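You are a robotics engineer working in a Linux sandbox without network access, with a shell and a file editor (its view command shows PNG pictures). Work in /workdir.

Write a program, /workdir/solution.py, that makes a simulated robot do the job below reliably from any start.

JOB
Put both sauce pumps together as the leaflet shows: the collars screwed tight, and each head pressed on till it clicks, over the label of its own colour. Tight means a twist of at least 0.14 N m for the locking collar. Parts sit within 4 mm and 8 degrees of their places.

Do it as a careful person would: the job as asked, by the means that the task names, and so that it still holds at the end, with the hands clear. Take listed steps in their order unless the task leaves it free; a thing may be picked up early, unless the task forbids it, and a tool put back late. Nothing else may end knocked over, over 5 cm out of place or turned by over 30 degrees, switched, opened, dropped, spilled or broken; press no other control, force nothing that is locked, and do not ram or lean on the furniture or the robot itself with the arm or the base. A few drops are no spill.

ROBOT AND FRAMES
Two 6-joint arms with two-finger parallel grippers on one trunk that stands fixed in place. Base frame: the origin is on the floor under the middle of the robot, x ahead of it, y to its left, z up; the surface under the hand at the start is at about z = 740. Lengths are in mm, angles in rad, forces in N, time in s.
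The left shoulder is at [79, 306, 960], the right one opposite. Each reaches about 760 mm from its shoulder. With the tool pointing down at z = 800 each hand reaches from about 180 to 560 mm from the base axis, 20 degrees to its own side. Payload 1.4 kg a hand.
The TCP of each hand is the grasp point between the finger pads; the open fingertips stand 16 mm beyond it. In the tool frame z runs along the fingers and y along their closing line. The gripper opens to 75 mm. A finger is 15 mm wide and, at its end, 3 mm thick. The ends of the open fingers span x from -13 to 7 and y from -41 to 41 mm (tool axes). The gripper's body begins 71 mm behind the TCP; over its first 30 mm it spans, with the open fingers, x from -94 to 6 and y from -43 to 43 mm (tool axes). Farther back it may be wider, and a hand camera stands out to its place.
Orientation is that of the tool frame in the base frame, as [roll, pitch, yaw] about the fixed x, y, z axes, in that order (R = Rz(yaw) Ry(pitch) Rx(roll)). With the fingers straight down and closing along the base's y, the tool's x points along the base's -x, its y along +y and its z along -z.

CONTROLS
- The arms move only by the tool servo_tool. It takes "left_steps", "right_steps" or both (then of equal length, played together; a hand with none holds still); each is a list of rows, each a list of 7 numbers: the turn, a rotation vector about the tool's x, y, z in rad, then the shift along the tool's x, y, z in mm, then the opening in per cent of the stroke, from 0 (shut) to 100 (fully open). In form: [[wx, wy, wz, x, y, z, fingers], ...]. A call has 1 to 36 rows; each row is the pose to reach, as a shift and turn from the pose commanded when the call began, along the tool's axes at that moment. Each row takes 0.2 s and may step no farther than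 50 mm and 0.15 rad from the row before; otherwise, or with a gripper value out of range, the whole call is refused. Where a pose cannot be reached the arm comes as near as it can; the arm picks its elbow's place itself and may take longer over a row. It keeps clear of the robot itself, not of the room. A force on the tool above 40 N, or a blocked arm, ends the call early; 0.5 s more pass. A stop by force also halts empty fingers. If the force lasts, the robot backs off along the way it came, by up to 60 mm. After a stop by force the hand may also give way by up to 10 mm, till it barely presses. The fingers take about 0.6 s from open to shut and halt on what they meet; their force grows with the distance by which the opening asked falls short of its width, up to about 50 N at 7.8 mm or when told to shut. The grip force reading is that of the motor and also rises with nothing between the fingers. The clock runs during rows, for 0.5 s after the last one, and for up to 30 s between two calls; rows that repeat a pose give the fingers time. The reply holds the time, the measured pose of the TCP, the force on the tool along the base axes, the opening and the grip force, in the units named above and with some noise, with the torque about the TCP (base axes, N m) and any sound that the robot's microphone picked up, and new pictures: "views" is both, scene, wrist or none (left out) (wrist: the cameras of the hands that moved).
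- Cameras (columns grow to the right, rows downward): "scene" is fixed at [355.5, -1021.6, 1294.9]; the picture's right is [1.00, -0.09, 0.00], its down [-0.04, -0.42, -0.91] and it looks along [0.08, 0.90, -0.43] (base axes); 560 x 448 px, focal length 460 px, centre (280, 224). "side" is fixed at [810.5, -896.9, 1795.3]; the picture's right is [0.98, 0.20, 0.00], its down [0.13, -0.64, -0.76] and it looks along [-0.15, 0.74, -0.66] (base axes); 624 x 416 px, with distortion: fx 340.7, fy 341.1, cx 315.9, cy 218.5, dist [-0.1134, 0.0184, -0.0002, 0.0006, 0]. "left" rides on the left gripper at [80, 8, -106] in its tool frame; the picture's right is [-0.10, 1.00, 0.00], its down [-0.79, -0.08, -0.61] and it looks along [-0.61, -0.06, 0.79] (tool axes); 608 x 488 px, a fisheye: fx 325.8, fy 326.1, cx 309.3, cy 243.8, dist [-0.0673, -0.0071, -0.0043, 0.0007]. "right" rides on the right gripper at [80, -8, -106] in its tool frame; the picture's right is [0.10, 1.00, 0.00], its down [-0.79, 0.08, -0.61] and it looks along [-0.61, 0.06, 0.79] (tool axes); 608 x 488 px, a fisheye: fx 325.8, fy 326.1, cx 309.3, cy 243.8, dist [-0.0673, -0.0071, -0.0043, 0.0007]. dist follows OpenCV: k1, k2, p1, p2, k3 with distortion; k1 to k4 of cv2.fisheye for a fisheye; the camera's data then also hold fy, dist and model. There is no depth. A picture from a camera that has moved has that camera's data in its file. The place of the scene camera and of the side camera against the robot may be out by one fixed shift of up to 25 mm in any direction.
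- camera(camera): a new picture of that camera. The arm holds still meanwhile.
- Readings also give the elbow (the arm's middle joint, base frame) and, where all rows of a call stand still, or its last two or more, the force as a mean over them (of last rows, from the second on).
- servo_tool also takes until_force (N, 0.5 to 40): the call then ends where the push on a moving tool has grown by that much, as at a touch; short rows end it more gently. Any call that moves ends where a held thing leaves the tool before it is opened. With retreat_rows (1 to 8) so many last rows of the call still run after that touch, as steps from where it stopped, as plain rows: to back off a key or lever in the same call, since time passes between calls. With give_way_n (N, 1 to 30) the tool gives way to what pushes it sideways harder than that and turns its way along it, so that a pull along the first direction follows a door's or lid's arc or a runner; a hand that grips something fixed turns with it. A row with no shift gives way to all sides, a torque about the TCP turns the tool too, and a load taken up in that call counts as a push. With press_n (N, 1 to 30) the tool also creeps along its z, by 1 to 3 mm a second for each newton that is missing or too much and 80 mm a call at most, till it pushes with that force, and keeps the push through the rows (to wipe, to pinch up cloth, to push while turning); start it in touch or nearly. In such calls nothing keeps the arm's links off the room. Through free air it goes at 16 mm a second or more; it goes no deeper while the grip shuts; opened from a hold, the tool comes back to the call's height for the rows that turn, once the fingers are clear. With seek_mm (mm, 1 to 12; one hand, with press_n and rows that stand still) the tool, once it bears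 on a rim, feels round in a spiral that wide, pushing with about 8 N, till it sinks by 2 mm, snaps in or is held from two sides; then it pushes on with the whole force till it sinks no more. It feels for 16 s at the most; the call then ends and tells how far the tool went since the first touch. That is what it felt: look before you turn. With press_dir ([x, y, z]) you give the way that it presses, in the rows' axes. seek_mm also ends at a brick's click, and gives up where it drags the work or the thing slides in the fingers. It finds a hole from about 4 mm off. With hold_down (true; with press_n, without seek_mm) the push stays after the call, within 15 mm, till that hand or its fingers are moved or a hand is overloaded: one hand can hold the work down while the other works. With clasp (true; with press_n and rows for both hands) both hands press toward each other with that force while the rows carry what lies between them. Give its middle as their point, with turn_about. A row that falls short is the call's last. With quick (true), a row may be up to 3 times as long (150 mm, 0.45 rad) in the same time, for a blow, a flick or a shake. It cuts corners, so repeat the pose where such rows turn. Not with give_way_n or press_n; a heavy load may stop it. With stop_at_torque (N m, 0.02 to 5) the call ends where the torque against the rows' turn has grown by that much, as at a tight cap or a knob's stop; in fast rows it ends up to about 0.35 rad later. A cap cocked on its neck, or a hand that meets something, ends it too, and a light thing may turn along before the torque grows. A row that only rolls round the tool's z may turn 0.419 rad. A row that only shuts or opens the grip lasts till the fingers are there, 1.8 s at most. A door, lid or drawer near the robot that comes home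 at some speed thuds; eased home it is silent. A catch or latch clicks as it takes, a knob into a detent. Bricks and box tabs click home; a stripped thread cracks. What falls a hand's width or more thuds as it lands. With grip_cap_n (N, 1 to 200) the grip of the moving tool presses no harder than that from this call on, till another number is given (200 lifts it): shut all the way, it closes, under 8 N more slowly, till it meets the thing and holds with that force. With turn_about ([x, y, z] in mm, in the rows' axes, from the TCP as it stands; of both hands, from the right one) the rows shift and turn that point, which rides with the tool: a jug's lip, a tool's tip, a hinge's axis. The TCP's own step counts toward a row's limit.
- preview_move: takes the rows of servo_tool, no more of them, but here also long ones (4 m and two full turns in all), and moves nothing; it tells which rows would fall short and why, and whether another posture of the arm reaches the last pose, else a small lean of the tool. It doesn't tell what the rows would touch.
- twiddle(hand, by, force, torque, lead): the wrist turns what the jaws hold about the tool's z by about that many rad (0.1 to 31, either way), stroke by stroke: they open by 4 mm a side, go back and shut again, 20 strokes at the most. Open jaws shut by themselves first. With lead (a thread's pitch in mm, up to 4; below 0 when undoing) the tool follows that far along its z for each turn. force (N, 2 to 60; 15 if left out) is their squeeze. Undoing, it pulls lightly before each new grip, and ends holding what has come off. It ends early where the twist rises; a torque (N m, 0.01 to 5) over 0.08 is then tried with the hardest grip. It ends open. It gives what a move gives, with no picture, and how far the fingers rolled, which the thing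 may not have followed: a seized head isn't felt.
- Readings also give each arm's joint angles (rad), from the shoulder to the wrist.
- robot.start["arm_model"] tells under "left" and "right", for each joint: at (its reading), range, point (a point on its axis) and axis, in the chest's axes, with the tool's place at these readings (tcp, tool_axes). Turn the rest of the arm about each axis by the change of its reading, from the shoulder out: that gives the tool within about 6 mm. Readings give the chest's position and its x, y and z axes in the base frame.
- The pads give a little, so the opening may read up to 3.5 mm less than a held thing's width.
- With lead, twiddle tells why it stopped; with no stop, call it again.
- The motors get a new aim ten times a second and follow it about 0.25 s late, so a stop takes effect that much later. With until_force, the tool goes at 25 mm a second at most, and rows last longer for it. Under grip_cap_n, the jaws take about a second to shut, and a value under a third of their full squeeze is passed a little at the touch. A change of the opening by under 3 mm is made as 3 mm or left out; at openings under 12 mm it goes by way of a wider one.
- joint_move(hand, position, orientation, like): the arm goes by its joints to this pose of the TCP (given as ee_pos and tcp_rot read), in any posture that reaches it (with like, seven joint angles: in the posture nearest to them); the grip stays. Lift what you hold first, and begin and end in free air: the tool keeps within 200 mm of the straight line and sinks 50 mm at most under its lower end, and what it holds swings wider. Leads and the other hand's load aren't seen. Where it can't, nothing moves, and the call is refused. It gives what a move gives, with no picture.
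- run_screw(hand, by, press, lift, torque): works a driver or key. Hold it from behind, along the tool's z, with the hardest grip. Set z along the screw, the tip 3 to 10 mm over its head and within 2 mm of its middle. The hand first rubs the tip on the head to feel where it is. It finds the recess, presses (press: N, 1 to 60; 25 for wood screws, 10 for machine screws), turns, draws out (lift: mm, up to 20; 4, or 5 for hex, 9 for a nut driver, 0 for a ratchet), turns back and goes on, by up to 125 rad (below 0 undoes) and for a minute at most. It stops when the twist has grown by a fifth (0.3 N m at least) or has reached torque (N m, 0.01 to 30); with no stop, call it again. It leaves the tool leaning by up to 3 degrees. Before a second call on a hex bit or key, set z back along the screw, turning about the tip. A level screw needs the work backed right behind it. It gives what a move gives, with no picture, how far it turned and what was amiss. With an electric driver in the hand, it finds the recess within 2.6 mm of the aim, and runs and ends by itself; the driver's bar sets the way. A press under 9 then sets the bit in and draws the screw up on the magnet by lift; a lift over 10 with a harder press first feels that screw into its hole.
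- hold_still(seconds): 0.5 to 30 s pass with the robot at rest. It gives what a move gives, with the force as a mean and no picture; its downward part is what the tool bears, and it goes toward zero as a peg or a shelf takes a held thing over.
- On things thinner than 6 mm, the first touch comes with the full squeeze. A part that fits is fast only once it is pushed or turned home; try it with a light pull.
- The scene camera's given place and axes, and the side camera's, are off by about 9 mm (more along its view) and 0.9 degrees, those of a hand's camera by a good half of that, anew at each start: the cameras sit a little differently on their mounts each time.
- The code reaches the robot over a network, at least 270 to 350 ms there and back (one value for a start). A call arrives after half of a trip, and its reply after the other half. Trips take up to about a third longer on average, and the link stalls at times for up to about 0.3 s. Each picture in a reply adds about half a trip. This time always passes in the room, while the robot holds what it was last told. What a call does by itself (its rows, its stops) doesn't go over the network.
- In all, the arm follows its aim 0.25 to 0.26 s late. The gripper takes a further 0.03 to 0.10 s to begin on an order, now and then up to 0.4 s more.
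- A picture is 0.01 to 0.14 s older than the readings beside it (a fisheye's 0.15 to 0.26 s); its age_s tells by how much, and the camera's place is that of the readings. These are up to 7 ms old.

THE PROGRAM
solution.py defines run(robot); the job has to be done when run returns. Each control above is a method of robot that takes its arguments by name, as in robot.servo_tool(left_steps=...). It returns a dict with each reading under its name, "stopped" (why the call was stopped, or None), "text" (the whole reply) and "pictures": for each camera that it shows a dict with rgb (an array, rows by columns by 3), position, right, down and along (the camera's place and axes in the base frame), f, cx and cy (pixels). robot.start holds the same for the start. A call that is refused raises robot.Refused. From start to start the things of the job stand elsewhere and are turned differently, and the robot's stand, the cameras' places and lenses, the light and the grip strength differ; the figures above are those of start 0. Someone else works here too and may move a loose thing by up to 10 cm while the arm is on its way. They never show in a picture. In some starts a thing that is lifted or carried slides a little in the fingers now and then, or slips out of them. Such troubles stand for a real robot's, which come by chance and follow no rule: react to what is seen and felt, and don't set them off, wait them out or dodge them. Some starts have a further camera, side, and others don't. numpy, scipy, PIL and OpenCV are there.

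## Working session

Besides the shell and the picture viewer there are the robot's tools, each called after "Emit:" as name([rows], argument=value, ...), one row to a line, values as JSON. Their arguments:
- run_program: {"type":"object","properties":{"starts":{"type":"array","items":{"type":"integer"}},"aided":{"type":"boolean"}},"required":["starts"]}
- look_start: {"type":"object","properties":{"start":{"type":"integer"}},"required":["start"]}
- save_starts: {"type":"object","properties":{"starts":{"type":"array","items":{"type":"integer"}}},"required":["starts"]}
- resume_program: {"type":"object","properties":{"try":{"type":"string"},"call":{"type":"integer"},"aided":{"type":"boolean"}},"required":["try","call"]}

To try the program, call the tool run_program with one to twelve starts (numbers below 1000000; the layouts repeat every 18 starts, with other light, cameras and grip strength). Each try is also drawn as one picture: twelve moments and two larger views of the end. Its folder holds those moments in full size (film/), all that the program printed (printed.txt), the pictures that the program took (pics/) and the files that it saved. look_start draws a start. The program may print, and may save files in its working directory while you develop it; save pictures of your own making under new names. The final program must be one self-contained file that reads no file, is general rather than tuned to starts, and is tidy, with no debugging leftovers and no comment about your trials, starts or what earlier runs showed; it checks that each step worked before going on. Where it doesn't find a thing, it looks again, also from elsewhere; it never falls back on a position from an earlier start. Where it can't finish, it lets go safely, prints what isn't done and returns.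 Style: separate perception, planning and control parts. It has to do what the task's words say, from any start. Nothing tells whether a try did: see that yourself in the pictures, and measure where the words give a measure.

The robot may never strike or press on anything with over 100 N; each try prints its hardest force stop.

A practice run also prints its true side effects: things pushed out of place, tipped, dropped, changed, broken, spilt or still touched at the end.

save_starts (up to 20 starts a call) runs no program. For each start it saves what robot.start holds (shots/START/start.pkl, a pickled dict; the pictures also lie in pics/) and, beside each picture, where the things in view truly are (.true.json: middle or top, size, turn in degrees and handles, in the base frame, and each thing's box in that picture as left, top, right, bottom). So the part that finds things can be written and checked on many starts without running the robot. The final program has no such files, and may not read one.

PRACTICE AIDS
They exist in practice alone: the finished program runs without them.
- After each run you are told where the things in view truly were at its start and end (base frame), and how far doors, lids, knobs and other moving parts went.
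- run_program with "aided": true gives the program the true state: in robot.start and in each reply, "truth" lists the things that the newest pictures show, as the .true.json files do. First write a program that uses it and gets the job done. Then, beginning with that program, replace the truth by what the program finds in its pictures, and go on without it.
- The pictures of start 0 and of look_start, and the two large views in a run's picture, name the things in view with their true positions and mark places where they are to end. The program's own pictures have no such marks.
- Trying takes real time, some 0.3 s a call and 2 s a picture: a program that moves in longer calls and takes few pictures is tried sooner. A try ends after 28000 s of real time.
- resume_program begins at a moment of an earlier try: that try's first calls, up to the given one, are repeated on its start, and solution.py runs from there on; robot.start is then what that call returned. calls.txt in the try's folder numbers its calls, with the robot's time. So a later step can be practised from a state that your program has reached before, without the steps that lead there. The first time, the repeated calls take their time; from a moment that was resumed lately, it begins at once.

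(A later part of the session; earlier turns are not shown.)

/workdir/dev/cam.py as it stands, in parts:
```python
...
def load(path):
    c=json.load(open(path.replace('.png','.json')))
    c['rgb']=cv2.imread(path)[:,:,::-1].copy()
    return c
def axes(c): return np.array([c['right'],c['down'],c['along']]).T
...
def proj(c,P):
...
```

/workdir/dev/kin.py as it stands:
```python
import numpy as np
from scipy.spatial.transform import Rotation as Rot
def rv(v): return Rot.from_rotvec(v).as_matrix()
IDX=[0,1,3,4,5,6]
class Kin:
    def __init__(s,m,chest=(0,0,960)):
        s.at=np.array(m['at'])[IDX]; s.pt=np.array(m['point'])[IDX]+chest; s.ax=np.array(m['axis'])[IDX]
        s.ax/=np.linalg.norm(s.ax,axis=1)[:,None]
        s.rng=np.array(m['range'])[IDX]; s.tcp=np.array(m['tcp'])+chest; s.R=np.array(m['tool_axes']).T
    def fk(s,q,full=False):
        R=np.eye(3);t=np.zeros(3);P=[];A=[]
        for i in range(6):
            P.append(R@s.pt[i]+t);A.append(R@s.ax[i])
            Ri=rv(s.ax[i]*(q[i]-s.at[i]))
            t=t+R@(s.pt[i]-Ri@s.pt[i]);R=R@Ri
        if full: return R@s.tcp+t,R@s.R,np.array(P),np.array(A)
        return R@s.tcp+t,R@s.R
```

View /workdir/runs/005_start8/pics/000_left.png

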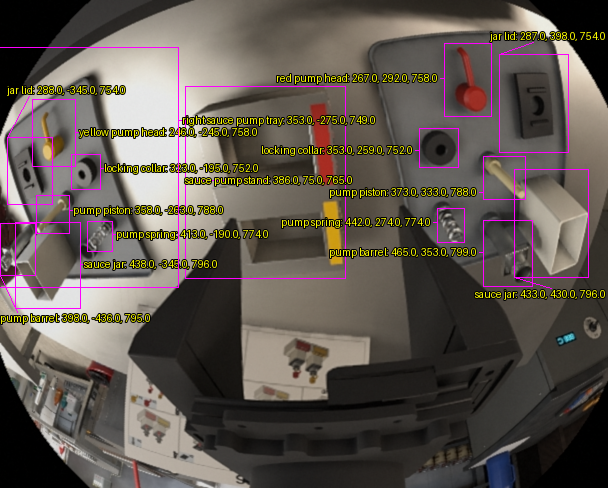

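```bash
cd /workdir; cat >> dev/kin.py <<'E'
    def ik(s,p,R,q0,it=30):
        q=np.array(q0,float)
        for _ in range(it):
            pp,RR,P,A=s.fk(q,True)
            e=np.r_[p-pp,200*Rot.from_matrix(R@RR.T).as_rotvec()]
            if np.abs(e).max()<1e-3: break
            J=np.r_[np.cross(A,pp-P).T,200*A.T]
            dq=np.linalg.solve(J.T@J+np.eye(6)*4,J.T@e)
            q+=dq*min(1,0.3/np.abs(dq).max())
        return q,np.abs(e).max()
def rpy(r): return Rot.from_euler('xyz',r).as_matrix()
def Rz(a): return rv([0,0,a])
def Ry(a): return rv([0,a,0])
def Rx(a): return rv([a,0,0])
DOWN=np.diag([-1.,1,-1])
class JArm:
    def __init__(s,robot,side):
        s.r=robot;s.side=side;s.k=Kin(robot.start['arm_model'][side]);s.qc=s.k.at.copy();s.grip=100;s.last=robot.start;s.log=[]
    def q(s):
        r=s.last
        return s.k.ik(np.array(r[s.side+'_ee_pos']),rpy(r[s.side+'_tcp_rot']),np.array(r[s.side+'_joint angles'])[IDX])[0]
    def path(s,qs,**kw):
        p0,R0=s.k.fk(s.qc);rows=[]
        for q in qs:
            p,R=s.k.fk(q); rows.append([float(x) for x in np.r_[Rot.from_matrix(R0.T@R).as_rotvec(),R0.T@(p-p0),s.grip]])
        s.last=s.r.servo_tool(**{s.side+'_steps':rows},**kw); s.qc=np.array(qs[-1])
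        s.log.append(dict(qc=s.qc.copy(),qm=s.q(),qr=np.array(s.last[s.side+'_joint angles'])[IDX],f=s.last[s.side+'_ft_force'],m=s.last[s.side+'_moment'],t=s.last['time'],st=s.last['stopped'],truth=s.last.get('truth')))
        return s.last
    def go(s,q,hold=1,step=30,**kw):
        p0,R0=s.k.fk(s.qc);p,R=s.k.fk(q)
        n=int(max(1,np.ceil(np.linalg.norm(p-p0)/step),np.ceil(np.abs(q-s.qc).max()/0.08),np.ceil(Rot.from_matrix(R0.T@R).magnitude()/0.1)))
        return s.path([s.qc+(q-s.qc)*k/n for k in range(1,n+1)]+[q]*hold,**kw)
    def to(s,p,R,**kw):
        q,e=s.k.ik(np.array(p,float),R,s.qc)
        if e>0.1 or (q<s.k.rng[:,0]+.02).any() or (q>s.k.rng[:,1]-.02).any(): print('unreachable',p,q.round(2),e); return None
        return s.go(q,**kw)
E
cat dev/kin.py > solution.py; cat >> solution.py <<'E'
import pickle
def run(robot):
    out={}
    for side,sg in (('left',1),('right',-1)):
        a=JArm(robot,side)
        a.to([400,330*sg,980],Ry(-0.3)@DOWN)
        q0=a.qc.copy()
        amp=np.array([1,1,1,1.5,1.5,1.5])*0.008
        for k in list(range(0,8))+list(range(8,-8,-1))+list(range(-8,9)):
            a.go(q0+amp*k,hold=0)
        for k in range(4): a.go(a.qc,hold=3)
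        rng=np.random.default_rng(0)
        for k in range(30): a.go(q0+rng.uniform(-1,1,6)*0.15,hold=1)
        out[side]=a.log
    pickle.dump(out,open('log.pkl','wb'))
E
```

```text
(no output)
```

Emit:
run_program(starts=[0,5], aided=true)

```text
start 0: the program ran to its end; ended at 211 s after 152 calls; force stops 0; side effects: none; picture: runs/006_start0/film.png
truly, at the start (base frame, mm): sauce pump stand middle [361.0, -27.0, 765.0], turned -18.0 degrees; sauce jar middle [498.0, 384.0, 796.0], turned -98.0 degrees; jar lid middle [350.0, 403.0, 754.0], turned -98.0 degrees; pump barrel middle [502.0, 300.0, 799.0], turned -98.0 degrees; pump spring middle [453.0, 233.0, 774.0], turned -98.0 degrees; pump piston middle [408.0, 313.0, 788.0], turned -98.0 degrees; sauce jar middle [506.0, -378.0, 796.0], turned 88.0 degrees; jar lid middle [336.0, -351.0, 754.0], turned 16.0 degrees; pump barrel middle [299.0, -495.0, 795.0], turned 175.0 degrees; pump spring middle [463.0, -240.0, 774.0], turned -90.0 degrees; pump piston middle [408.0, -313.0, 788.0], turned -90.0 degrees; locking collar middle [364.0, 250.0, 752.0], turned -8.0 degrees; yellow pump head middle [384.0, -502.0, 754.0], turned 60.0 degrees; locking collar middle [373.0, -245.0, 752.0], turned 0.0 degrees; red pump head middle [295.0, 310.0, 758.0], turned -98.0 degrees; left sauce pump tray middle [405.0, 326.0, 749.0], turned -98.0 degrees
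truly, at the end (base frame, mm): sauce pump stand middle [361.0, -27.0, 765.0], turned -18.0 degrees; sauce jar middle [498.0, 384.0, 796.0], turned -98.0 degrees; jar lid middle [350.0, 403.0, 754.0], turned -98.0 degrees; pump barrel middle [502.0, 300.0, 799.0], turned -98.0 degrees; pump spring middle [453.0, 233.0, 774.0], turned -98.0 degrees; pump piston middle [408.0, 313.0, 788.0], turned -98.0 degrees; sauce jar middle [506.0, -378.0, 796.0], turned 88.0 degrees; jar lid middle [336.0, -351.0, 754.0], turned 16.0 degrees; pump barrel middle [299.0, -495.0, 795.0], turned 175.0 degrees; pump spring middle [463.0, -240.0, 774.0], turned -90.0 degrees; pump piston middle [408.0, -313.0, 788.0], turned -90.0 degrees; locking collar middle [364.0, 250.0, 752.0], turned -8.0 degrees; yellow pump head middle [384.0, -502.0, 754.0], turned 60.0 degrees; locking collar middle [373.0, -245.0, 752.0], turned 0.0 degrees; red pump head middle [295.0, 310.0, 758.0], turned -98.0 degrees; left sauce pump tray middle [405.0, 326.0, 749.0], turned -98.0 degrees

start 5: the program ran to its end; ended at 205 s after 152 calls; force stops 0; side effects: none; picture: runs/006_start5/film.png
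truly, at the start (base frame, mm): sauce pump stand middle [430.0, 150.0, 765.0], turned -30.0 degrees; sauce jar middle [496.0, 529.0, 796.0], turned -84.0 degrees; jar lid middle [347.0, 514.0, 754.0], turned -84.0 degrees; pump barrel middle [519.0, 449.0, 799.0], turned -84.0 degrees; pump spring middle [487.0, 372.0, 774.0], turned -84.0 degrees; pump piston middle [425.0, 440.0, 788.0], turned -84.0 degrees; sauce jar middle [453.0, -303.0, 796.0], turned 43.0 degrees; jar lid middle [320.0, -294.0, 754.0], turned -93.0 degrees; pump barrel middle [489.0, -220.0, 799.0], turned -93.0 degrees; pump spring middle [453.0, -145.0, 774.0], turned -93.0 degrees; pump piston middle [394.0, -215.0, 788.0], turned -93.0 degrees; locking collar middle [397.0, 368.0, 752.0], turned 6.0 degrees; yellow pump head middle [325.0, -226.0, 758.0], turned -102.0 degrees; locking collar middle [363.0, -146.0, 752.0], turned -3.0 degrees; red pump head middle [315.0, 411.0, 758.0], turned -84.0 degrees; red staff t-shirt middle [438.0, -537.0, 784.0], its own corners (two of the hem, then the upper outer ends) [[429.0, -443.0, 744.0], [457.0, -547.0, 742.0], [308.0, -456.0, 752.0], [497.0, -467.0, 741.0]], the middle of its top edge [405.0, -648.0, 745.0], 12% lying open
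truly, at the end (base frame, mm): sauce pump stand middle [430.0, 150.0, 765.0], turned -30.0 degrees; sauce jar middle [496.0, 529.0, 796.0], turned -84.0 degrees; jar lid middle [347.0, 514.0, 754.0], turned -84.0 degrees; pump barrel middle [519.0, 449.0, 799.0], turned -84.0 degrees; pump spring middle [487.0, 372.0, 774.0], turned -84.0 degrees; pump piston middle [425.0, 440.0, 788.0], turned -84.0 degrees; sauce jar middle [453.0, -303.0, 796.0], turned 43.0 degrees; jar lid middle [320.0, -294.0, 754.0], turned -93.0 degrees; pump barrel middle [489.0, -220.0, 799.0], turned -93.0 degrees; pump spring middle [453.0, -145.0, 774.0], turned -93.0 degrees; pump piston middle [394.0, -215.0, 788.0], turned -93.0 degrees; locking collar middle [397.0, 368.0, 752.0], turned 6.0 degrees; yellow pump head middle [325.0, -226.0, 758.0], turned -102.0 degrees; locking collar middle [363.0, -146.0, 752.0], turned -3.0 degrees; red pump head middle [315.0, 411.0, 758.0], turned -84.0 degrees; right sauce pump tray middle [389.0, -227.0, 749.0], turned -93.0 degrees
```

```bash
cd /workdir; cat > dev/plot.py <<'E'
import numpy as np, cv2
COL=[(255,0,0),(0,0,255),(0,160,0),(200,0,200),(0,140,255),(140,140,0)]
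def plot(series,w=400,h=300,title='',lines=True):
    im=np.full((h,w,3),255,np.uint8)
    X=np.concatenate([np.asarray(s[0],float) for s in series]);Y=np.concatenate([np.asarray(s[1],float) for s in series])
    x0,x1,y0,y1=X.min(),X.max()+1e-9,Y.min(),Y.max()+1e-9
    f=lambda x,y:(int(30+(x-x0)/(x1-x0)*(w-40)),int(h-20-(y-y0)/(y1-y0)*(h-40)))
    if y0<0<y1: cv2.line(im,f(x0,0),f(x1,0),(200,200,200))
    if x0<0<x1: cv2.line(im,f(0,y0),f(0,y1),(200,200,200))
    for i,s in enumerate(series):
        P=[f(x,y) for x,y in zip(s[0],s[1])]
        for j,p in enumerate(P):
            cv2.circle(im,p,2,COL[i%6],-1)
            if j and lines: cv2.line(im,P[j-1],p,COL[i%6],1)
    for t,p in ((f'{title}  ymax {y1:.3g}',(2,12)),(f'ymin {y0:.3g}  x {x0:.3g}..{x1:.3g}',(2,h-4))): cv2.putText(im,t,p,0,0.42,(0,0,0))
    return im
def grid(ims,n):
    h=max(i.shape[0] for i in ims);w=max(i.shape[1] for i in ims)
    ims=[cv2.copyMakeBorder(i,0,h-i.shape[0],0,w-i.shape[1],0) for i in ims]
    while len(ims)%n: ims.append(np.zeros_like(ims[0]))
    return np.vstack([np.hstack(ims[r:r+n]) for r in range(0,len(ims),n)])
E
python3 - <<'E'
import sys,pickle; sys.path.insert(0,'dev')
from plot import *
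L=[pickle.load(open(f'runs/006_start{s}/log.pkl','rb'))[side] for s in (0,5) for side in ('left','right')]
ims=[]
for j in range(6):
    S=[]
    for l in L:
        qc=np.array([x['qc'] for x in l]);qm=np.array([x['qm'] for x in l])
        S.append((1000*(qc[:46,j]-qc[0,j]),1000*(qm[:46,j]-qc[:46,j])))
    ims.append(plot(S,title=f'j{j} err vs cmd'))
for j in range(6):
    S=[]
    for l in L:
        qc=np.array([x['qc'] for x in l]);qm=np.array([x['qm'] for x in l])
        S.append((1000*(qc[46:,j]-qm[45:-1,j]),1000*(qm[46:,j]-qc[46:,j])))
    ims.append(plot(S,title=f'j{j} err vs step',lines=False))
cv2.imwrite('v/a.png',grid(ims,3))
l=L[0];print(np.std([x['qm']-x['qr'] for x in l],0), np.diff([x['t'] for x in l]).round(1)[:50])
E
```

```text
[0.00071593 0.00093174 0.00116848 0.00106508 0.00086436 0.00099948] [1.  1.1 1.  1.  1.  1.  1.  1.  1.  1.1 1.1 1.  1.1 1.1 1.  1.  1.  1.1
 1.  1.  1.  1.  1.  1.1 1.1 1.  1.  1.  1.  1.2 1.  1.  1.  1.1 1.  1.2
 1.2 1.  1.1 1.  1.  1.6 1.6 1.7 1.6 2.2 2.4 2.  1.6 2.3]
```

View /workdir/v/a.png

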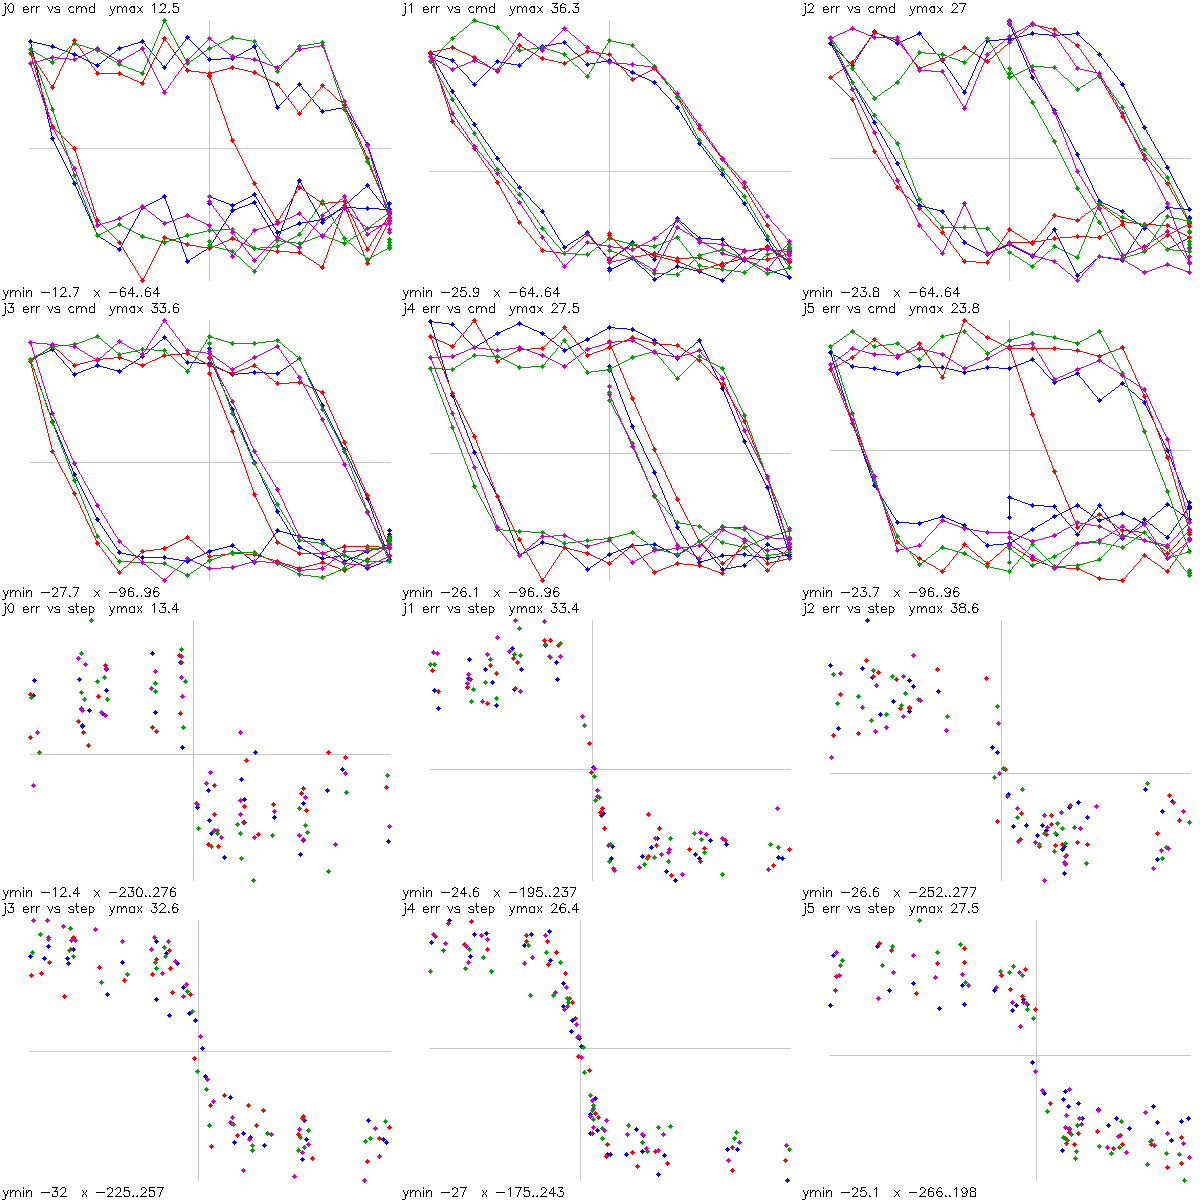

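```bash
cd /workdir; cat dev/kin.py > solution.py; cat >> solution.py <<'E'
import pickle
def look(a,T,dist,az,pit,off=22):
    R=Rz(az)@Ry(-pit)@DOWN
    d=R@np.array([-np.sin(np.radians(off)),0,np.cos(np.radians(off))])
    cam=np.array(T)-d*dist
    p=cam-R@np.array([80,8 if a.side=='left' else -8,-106])
    print(T,p.round())
    q,e=a.k.ik(p,R,a.qc)
    if e>0.1 or (q<a.k.rng[:,0]+.02).any() or (q>a.k.rng[:,1]-.02).any(): print('unreachable'); return
    p0,R0=a.k.fk(a.qc)
    if p0[2]<930: a.to([p0[0],p0[1],930],R0,hold=0)
    if p[2]<930: a.to([p[0],p[1],930],R,hold=0)
    a.go(q,hold=2,views='wrist')
def run(robot):
    a=JArm(robot,'left'); b=JArm(robot,'right')
    look(a,[295,310,760],150,0,0)
    look(a,[295,310,760],150,0.9,0.3)
    look(a,[350,403,760],150,0,0)
    look(a,[350,403,760],150,0,0.5)
    look(a,[350,403,760],160,1.0,0.3)
    look(a,[364,250,756],150,-0.5,0)
    look(a,[364,250,756],150,-0.5,0.6)
    look(a,[408,313,800],170,0,0.5)
    look(a,[453,233,790],160,-0.4,0.5)
    look(a,[502,300,845],160,0,0.1)
    look(a,[502,300,835],170,0,0.7)
    look(a,[498,384,845],170,0.2,0.2)
    look(a,[498,384,825],190,0.2,0.7)
    a.to([300,350,980],DOWN)
    look(b,[299,-495,845],150,-0.7,0.0)
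    look(b,[299,-495,825],180,-0.9,0.6)
    look(b,[299,-495,825],180,-0.0,0.4)
    look(b,[384,-502,760],220,-0.5,0.0)
    look(b,[361,-27,790],220,0.5,0.0)
    look(b,[361,-27,790],200,1.0,0.4)
    look(b,[361,-27,790],200,0.2,0.5)
    look(b,[408,-42,790],160,0.8,0.0)
    look(b,[313,-12,790],160,1.2,0.0)
    b.to([300,-200,1000],DOWN)
    b.to([330,-120,960],Rz(1.2)@Ry(-0.9)@DOWN)
    a.to([350,130,900],DOWN)
    robot.camera(camera='right')
    a.to([350,130,900],Rz(-1.57)@DOWN)
    robot.camera(camera='right')
    a.grip=0
    a.to([350,130,900],Rz(-1.57)@DOWN,hold=4)
    robot.camera(camera='right')
    a.to([350,130,900],Rz(0.0)@DOWN,views='wrist')
    robot.camera(camera='right')
    pickle.dump([a.log,b.log],open('log.pkl','wb'))
E
```

```text
(no output)
```

Emit:
run_program(starts=[0], aided=true)

```text
start 0: the program ran to its end; ended at 180 s after 73 calls; force stops 0; side effects: none; picture: runs/007_start0/film.png
truly, at the start (base frame, mm): sauce pump stand middle [361.0, -27.0, 765.0], turned -18.0 degrees; sauce jar middle [498.0, 384.0, 796.0], turned -98.0 degrees; jar lid middle [350.0, 403.0, 754.0], turned -98.0 degrees; pump barrel middle [502.0, 300.0, 799.0], turned -98.0 degrees; pump spring middle [453.0, 233.0, 774.0], turned -98.0 degrees; pump piston middle [408.0, 313.0, 788.0], turned -98.0 degrees; sauce jar middle [506.0, -378.0, 796.0], turned 88.0 degrees; jar lid middle [336.0, -351.0, 754.0], turned 16.0 degrees; pump barrel middle [299.0, -495.0, 795.0], turned 175.0 degrees; pump spring middle [463.0, -240.0, 774.0], turned -90.0 degrees; pump piston middle [408.0, -313.0, 788.0], turned -90.0 degrees; locking collar middle [364.0, 250.0, 752.0], turned -8.0 degrees; yellow pump head middle [384.0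, -502.0, 754.0], turned 60.0 degrees; locking collar middle [373.0, -245.0, 752.0], turned 0.0 degrees; red pump head middle [295.0, 310.0, 758.0], turned -98.0 degrees; left sauce pump tray middle [405.0, 326.0, 749.0], turned -98.0 degrees
truly, at the end (base frame, mm): sauce pump stand middle [361.0, -27.0, 765.0], turned -18.0 degrees; sauce jar middle [498.0, 384.0, 796.0], turned -98.0 degrees; jar lid middle [350.0, 403.0, 754.0], turned -98.0 degrees; pump barrel middle [502.0, 300.0, 799.0], turned -98.0 degrees; pump spring middle [453.0, 233.0, 774.0], turned -98.0 degrees; pump piston middle [408.0, 313.0, 788.0], turned -98.0 degrees; sauce jar middle [506.0, -378.0, 796.0], turned 88.0 degrees; jar lid middle [336.0, -351.0, 754.0], turned 16.0 degrees; pump barrel middle [299.0, -495.0, 795.0], turned 175.0 degrees; pump spring middle [463.0, -240.0, 774.0], turned -90.0 degrees; pump piston middle [408.0, -313.0, 788.0], turned -90.0 degrees; locking collar middle [364.0, 250.0, 752.0], turned -8.0 degrees; yellow pump head middle [384.0, -502.0, 754.0], turned 60.0 degrees; locking collar middle [373.0, -245.0, 752.0], turned 0.0 degrees; red pump head middle [295.0, 310.0, 758.0], turned -98.0 degrees; left sauce pump tray middle [405.0, 326.0, 749.0], turned -98.0 degrees
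[295, 310, 760] [319. 302. 793.]
[295, 310, 760] [309. 315. 799.]
[350, 403, 760] [374. 395. 793.]
[350, 403, 760] [355. 395. 800.]
[350, 403, 760] [360. 404. 806.]
[364, 250, 756] [381. 232. 789.]
[364, 250, 756] [361. 243. 797.]
[408, 313, 800] [398. 305. 853.]
[453, 233, 790] [447. 227. 837.]
[502, 300, 845] [518. 292. 889.]
[502, 300, 835] [481. 292. 885.]
[498, 384, 845] [505. 377. 899.]
[498, 384, 825] [462. 369. 884.]
[299, -495, 845] [ 322. -504.  878.]
[299, -495, 825] [ 290. -471.  882.]
[299, -495, 825] [ 287. -487.  886.]
[384, -502, 760] [ 386. -494.  858.]
[361, -27, 790] [355. -21. 888.]
[361, -27, 790] [340. -45. 865.]
[361, -27, 790] [326. -26. 862.]
[408, -42, 790] [416. -22. 832.]
unreachable [np.float64(416.23913970080883), np.float64(-22.03407048974494), 930] [ 0.67  1.17  0.21  1.76  1.57 -0.13] 5.487116168560362
[313, -12, 790] [313.  10. 832.]
unreachable [np.float64(416.23906247815466), np.float64(-22.034132452329715), 930] [ 0.67  1.28 -0.02  1.88  1.57 -0.13] 2.5924434113427424
```

```bash
cd /workdir; ls runs/007_start0/pics/*.png | xargs -n1 basename| tr '\n' ' '; python3 - <<'E'
import sys; sys.path.insert(0,'dev')
from plot import *
import glob
f=sorted(glob.glob('runs/007_start0/pics/*t.png'))[2:]
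def crop(x):
    im=cv2.imread(x)[30:310,200:440]; im=cv2.resize(im,None,fx=2,fy=2,interpolation=cv2.INTER_CUBIC)
    im=(255*(im/255.)**0.7).astype(np.uint8)
    cv2.putText(im,x[-13:],(5,15),0,0.5,(0,255,0)); return im
cv2.imwrite(f'v/a.jpg',grid([crop(x) for x in f[:8]],4),[1,92])
cv2.imwrite(f'v/b.jpg',grid([crop(x) for x in f[8:16]],4),[1,92])
E
```

```text
000_left.png 000_right.png 000_scene.png 000_side.png 002_left.png 006_left.png 011_left.png 015_left.png 020_left.png 024_left.png 029_left.png 033_left.png 037_left.png 041_left.png 046_left.png 050_left.png 054_left.png 058_right.png 062_right.png 066_right.png 070_right.png 074_right.png 078_right.png 082_right.png 084_right.png 087_right.png 092_right.png 094_right.png 097_right.png 098_left.png 099_right.png 
```

View /workdir/v/a.jpg

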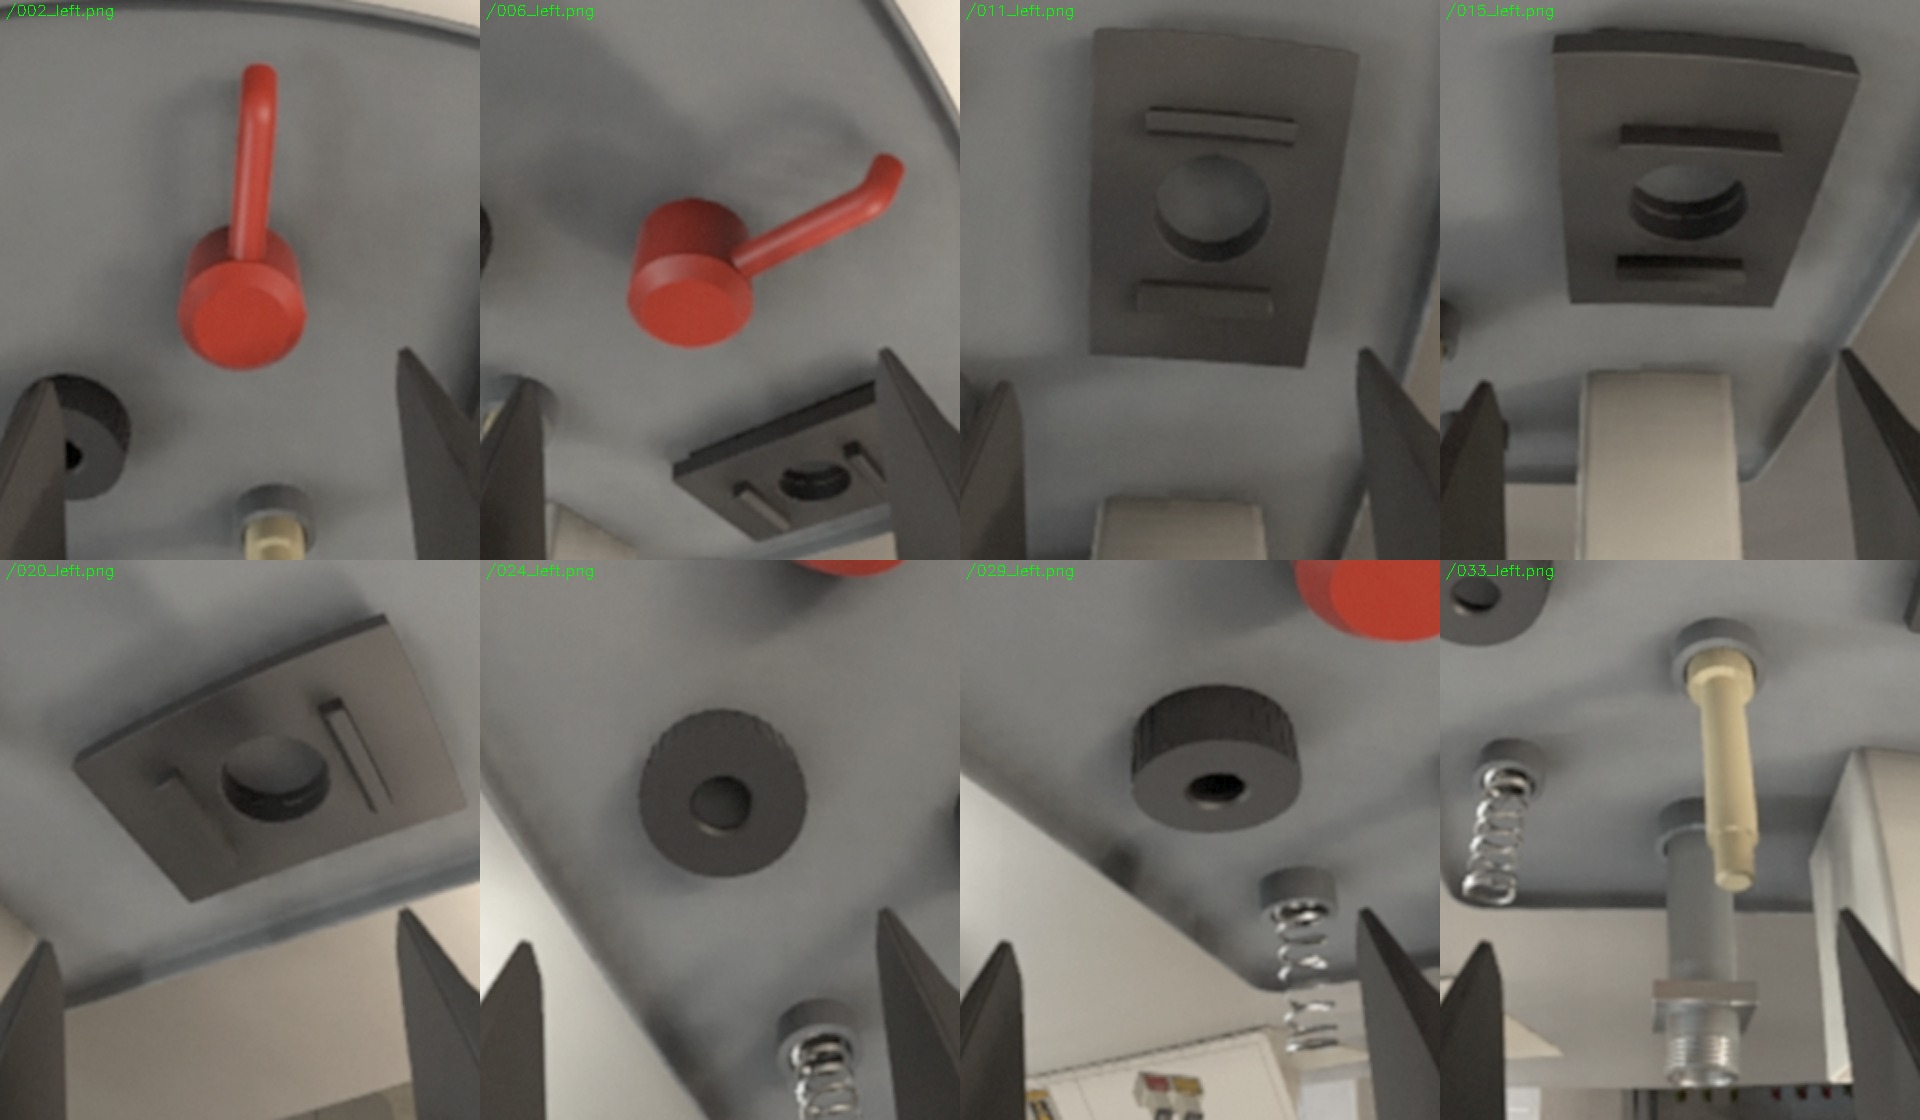

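View /workdir/v/b.jpg

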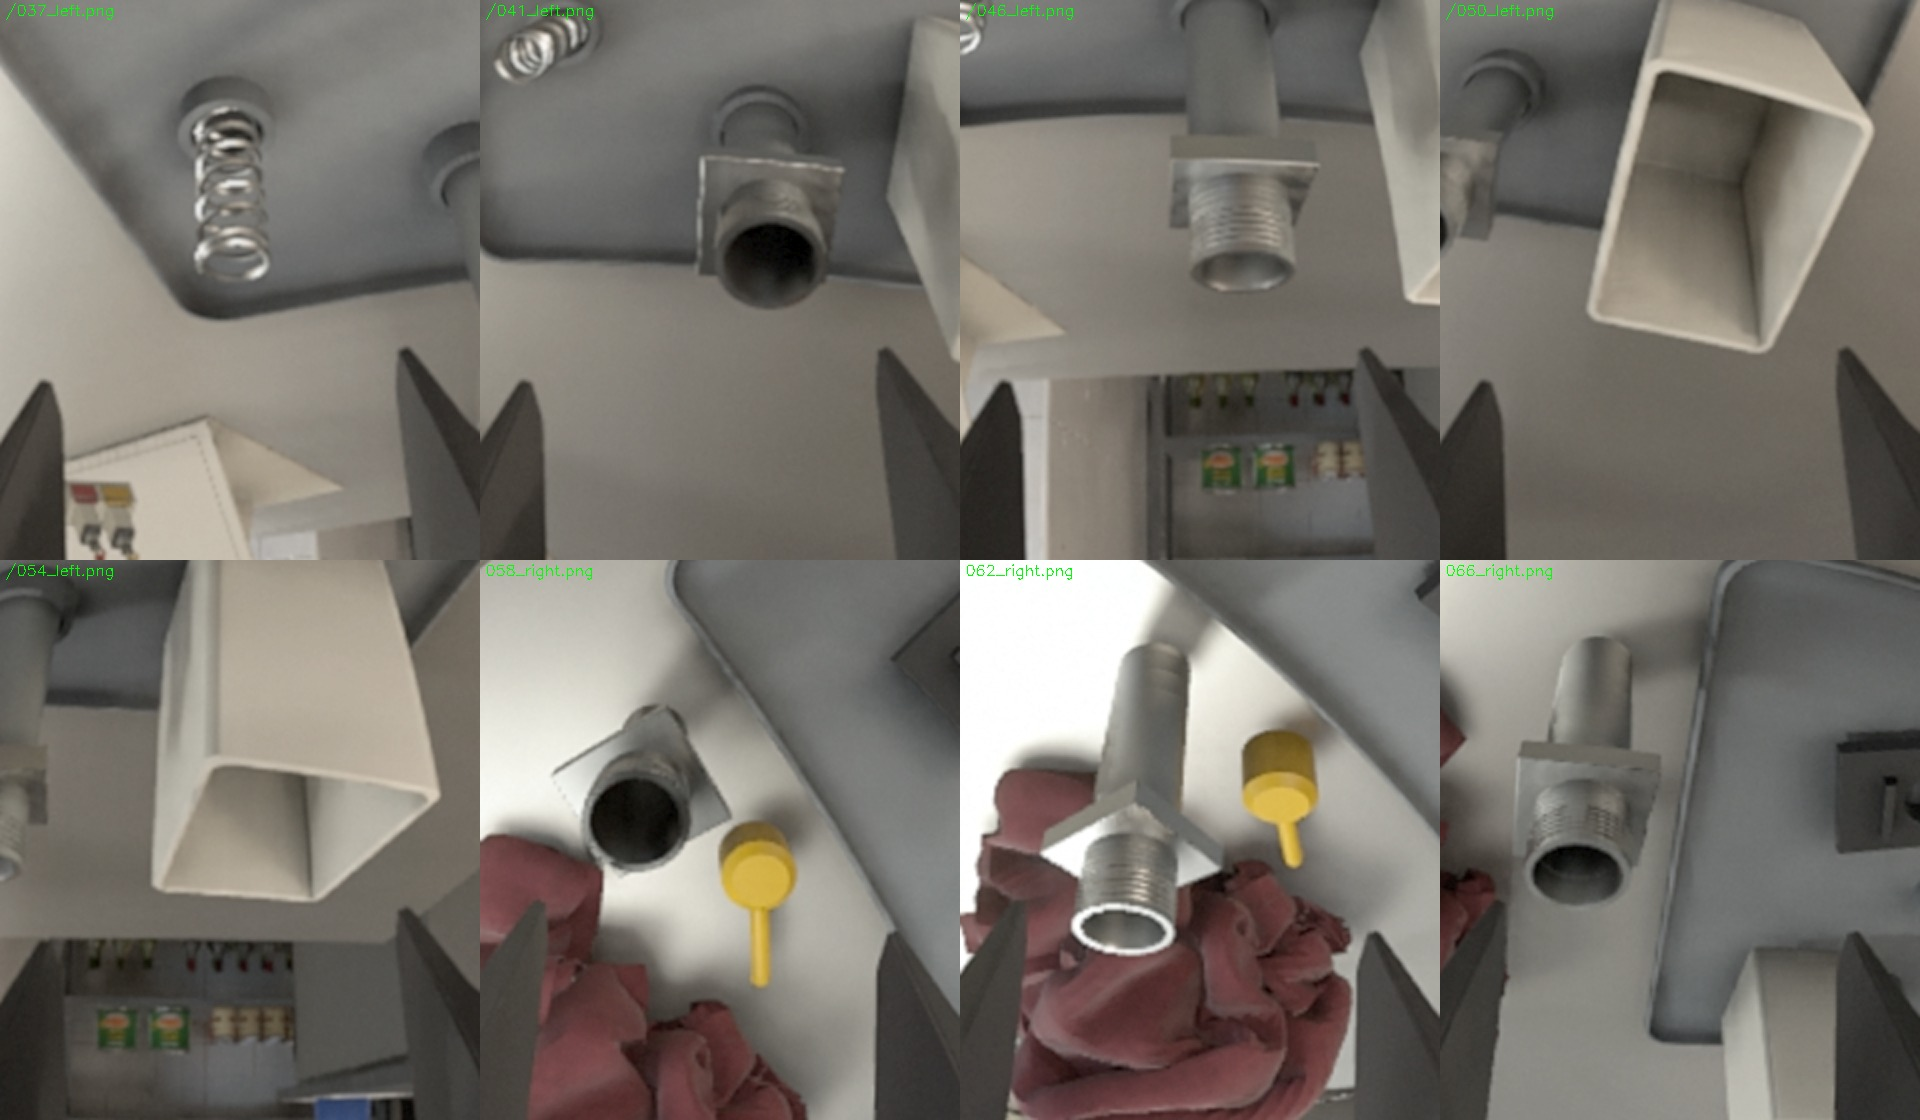

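```bash
cd /workdir; python3 - <<'E'
import sys; sys.path.insert(0,'dev')
from plot import *
import glob
def crop(x):
    im=cv2.imread('runs/007_start0/pics/'+x+'.png')[0:400,70:540]; im=cv2.resize(im,None,fx=1.3,fy=1.3,interpolation=cv2.INTER_CUBIC)
    im=(255*(im/255.)**0.7).astype(np.uint8)
    cv2.putText(im,x[-13:],(5,15),0,0.5,(0,255,0)); return im
cv2.imwrite(f'v/a.jpg',grid([crop(x) for x in '074_right 078_right 082_right 084_right 087_right 092_right 094_right 097_right 098_left'.split()],3),[1,92])
E
```

```text
(no output)
```

View /workdir/v/a.jpg

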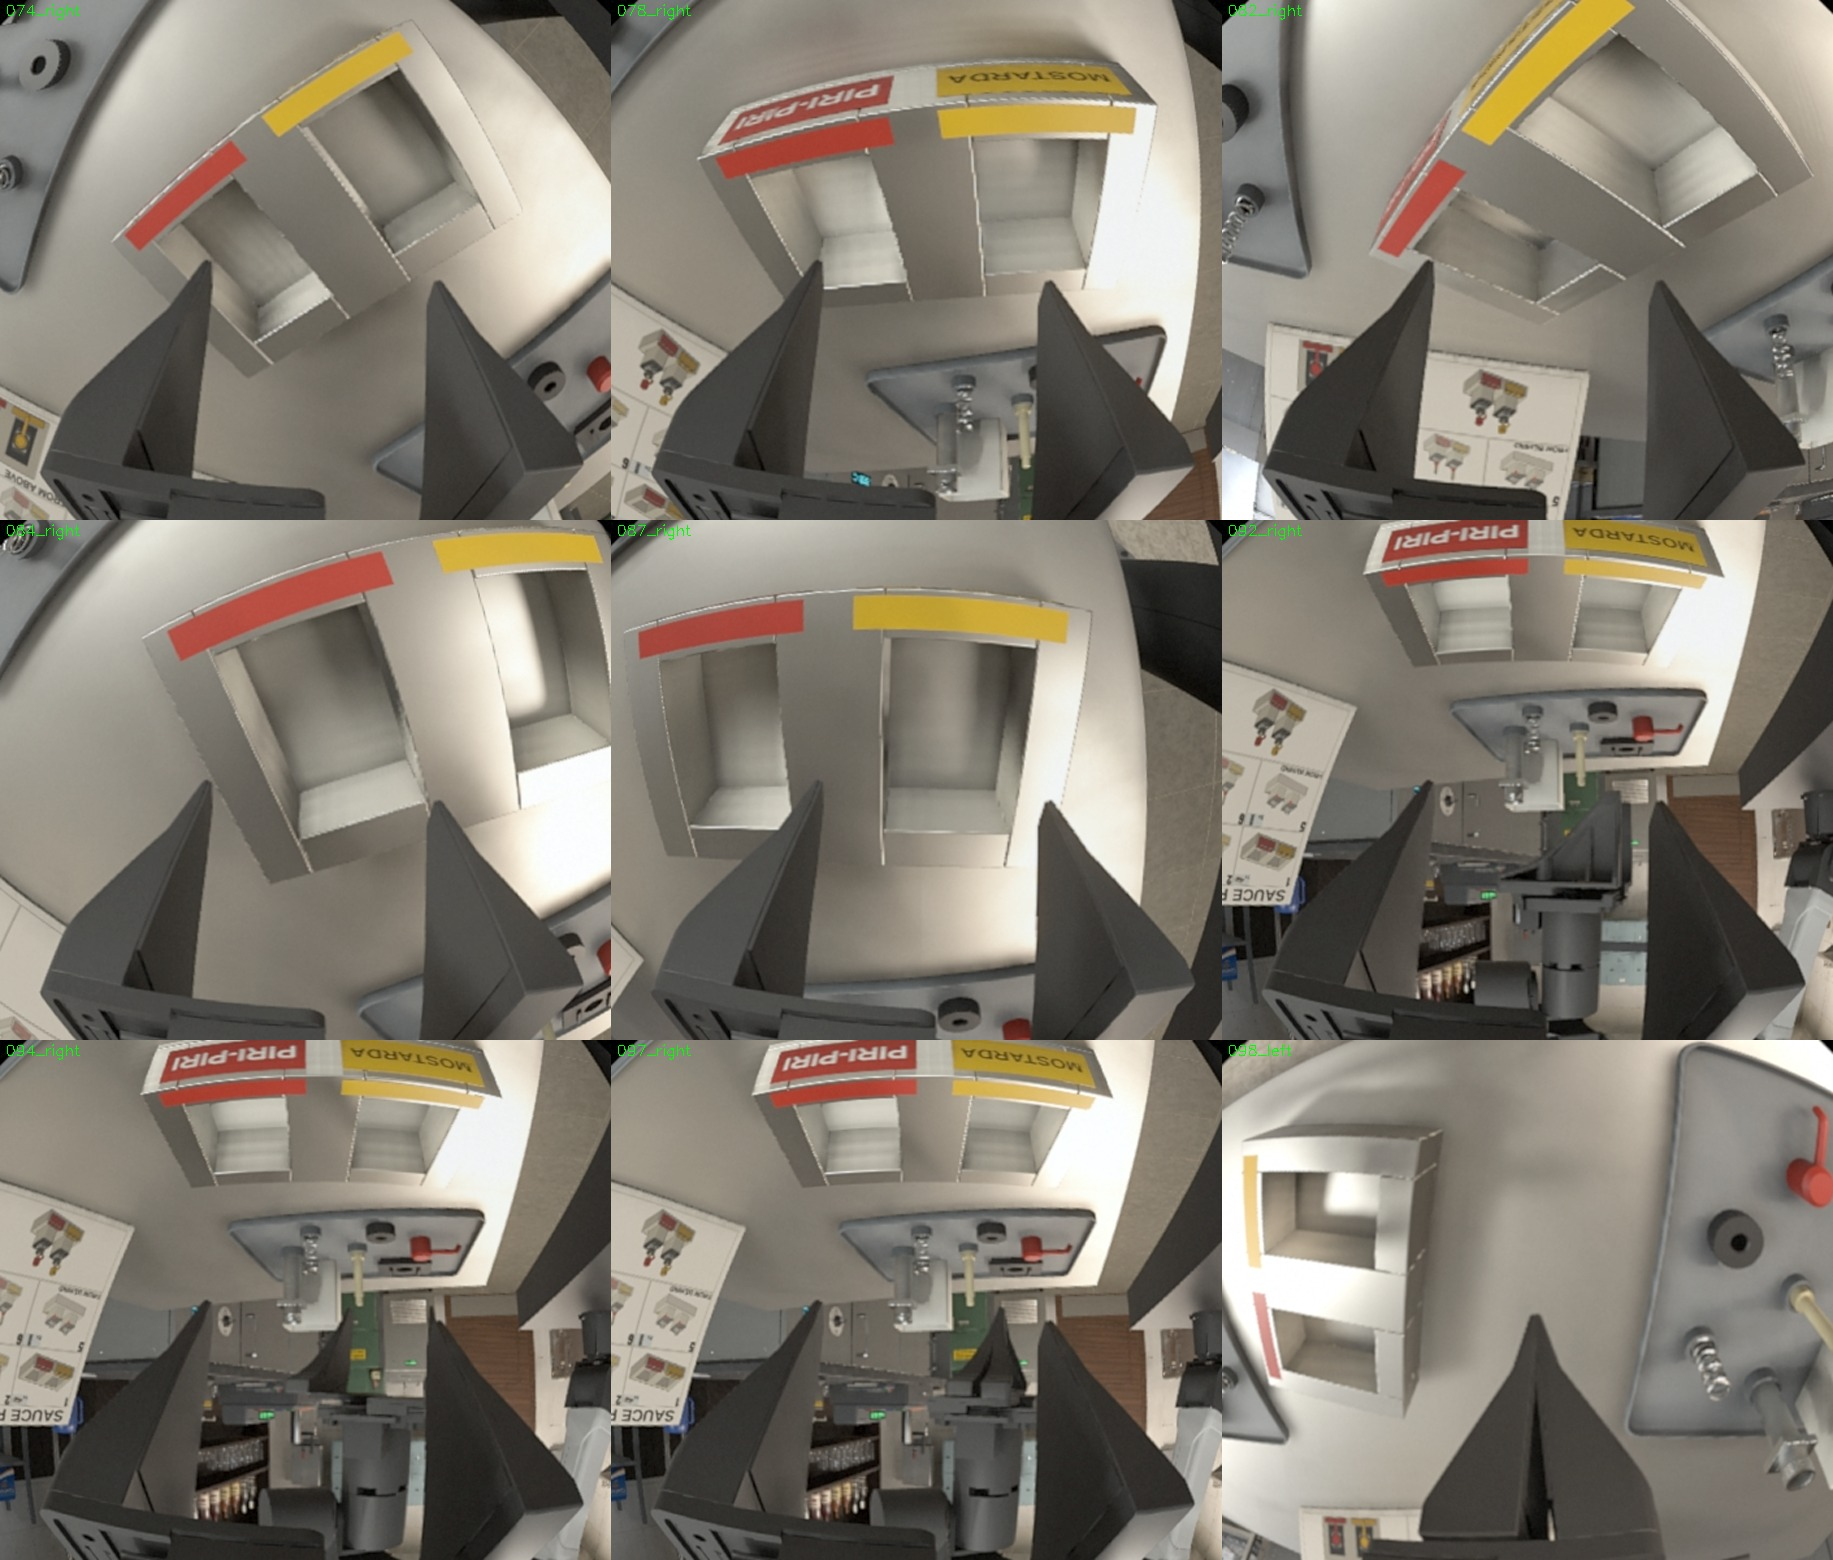

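```bash
cd /workdir; cat > dev/rect.py <<'E'
import sys; sys.path.insert(0,'dev')
from cam import *
from plot import grid
from kin import *
from scipy.optimize import least_squares
def setpose(c,x):
    c=dict(c);A=rv(x[3:])@axes(c);c['position']=np.array(c['position'])+x[:3];c['right'],c['down'],c['along']=A.T;return c
def pnp(c,P,uv):
    r=least_squares(lambda x:np.r_[(proj(setpose(c,x),P)-uv).ravel(),x[:3]/30,x[3:]/0.2],np.zeros(6))
    return setpose(c,r.x),r
def rectify(c,o,ex,ey,w,h,s):
    X,Y=np.meshgrid((np.arange(int(w*s))-w*s/2)/s,(np.arange(int(h*s))-h*s/2)/s)
    uv=proj(c,np.array(o)+X[...,None]*ex-Y[...,None]*ey).astype(np.float32)
    im=cv2.remap(c['rgb'][:,:,::-1],uv[...,0],uv[...,1],cv2.INTER_CUBIC)
    return im
def ticks(im,s,d=10):
    h,w=im.shape[:2]
    for k in range(-30,31):
        for l in range(-30,31):
            cv2.circle(im,(int(w/2+k*d*s),int(h/2+l*d*s)),2 if k%5==0 and l%5==0 else 1,(0,255,0) if k%5==0 or l%5==0 else (255,0,0),-1)
    return im
E
python3 - <<'E'
import sys; sys.path.insert(0,'dev')
from rect import *
c=load('runs/007_start0/pics/074_right.png')
R=Rz(np.radians(-18));o=np.array([361,-27,790])
P=o+np.array([[105,-65,0],[-105,-65,0],[-105,65,0],[105,65,0]])@R.T
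uv=np.array([(112,239),(412,19),(522,212),(249,377)])/1.3+[70,0]
c2,r=pnp(c,P,uv);print(r.x[:3],np.degrees(r.x[3:]),r.fun.round(1))
cv2.imwrite('v/a.png',ticks(rectify(c2,o,R[:,0],R[:,1],230,150,5),5))
E
```

```text
[ 16.58221348 -12.34335599   8.03048462] [-2.81044934  3.67493296  1.37844429] [ 0.3  0.3  0.   0.2  0.4 -0.3 -0.6 -0.2  0.6 -0.4  0.3 -0.2  0.3  0.1]
```

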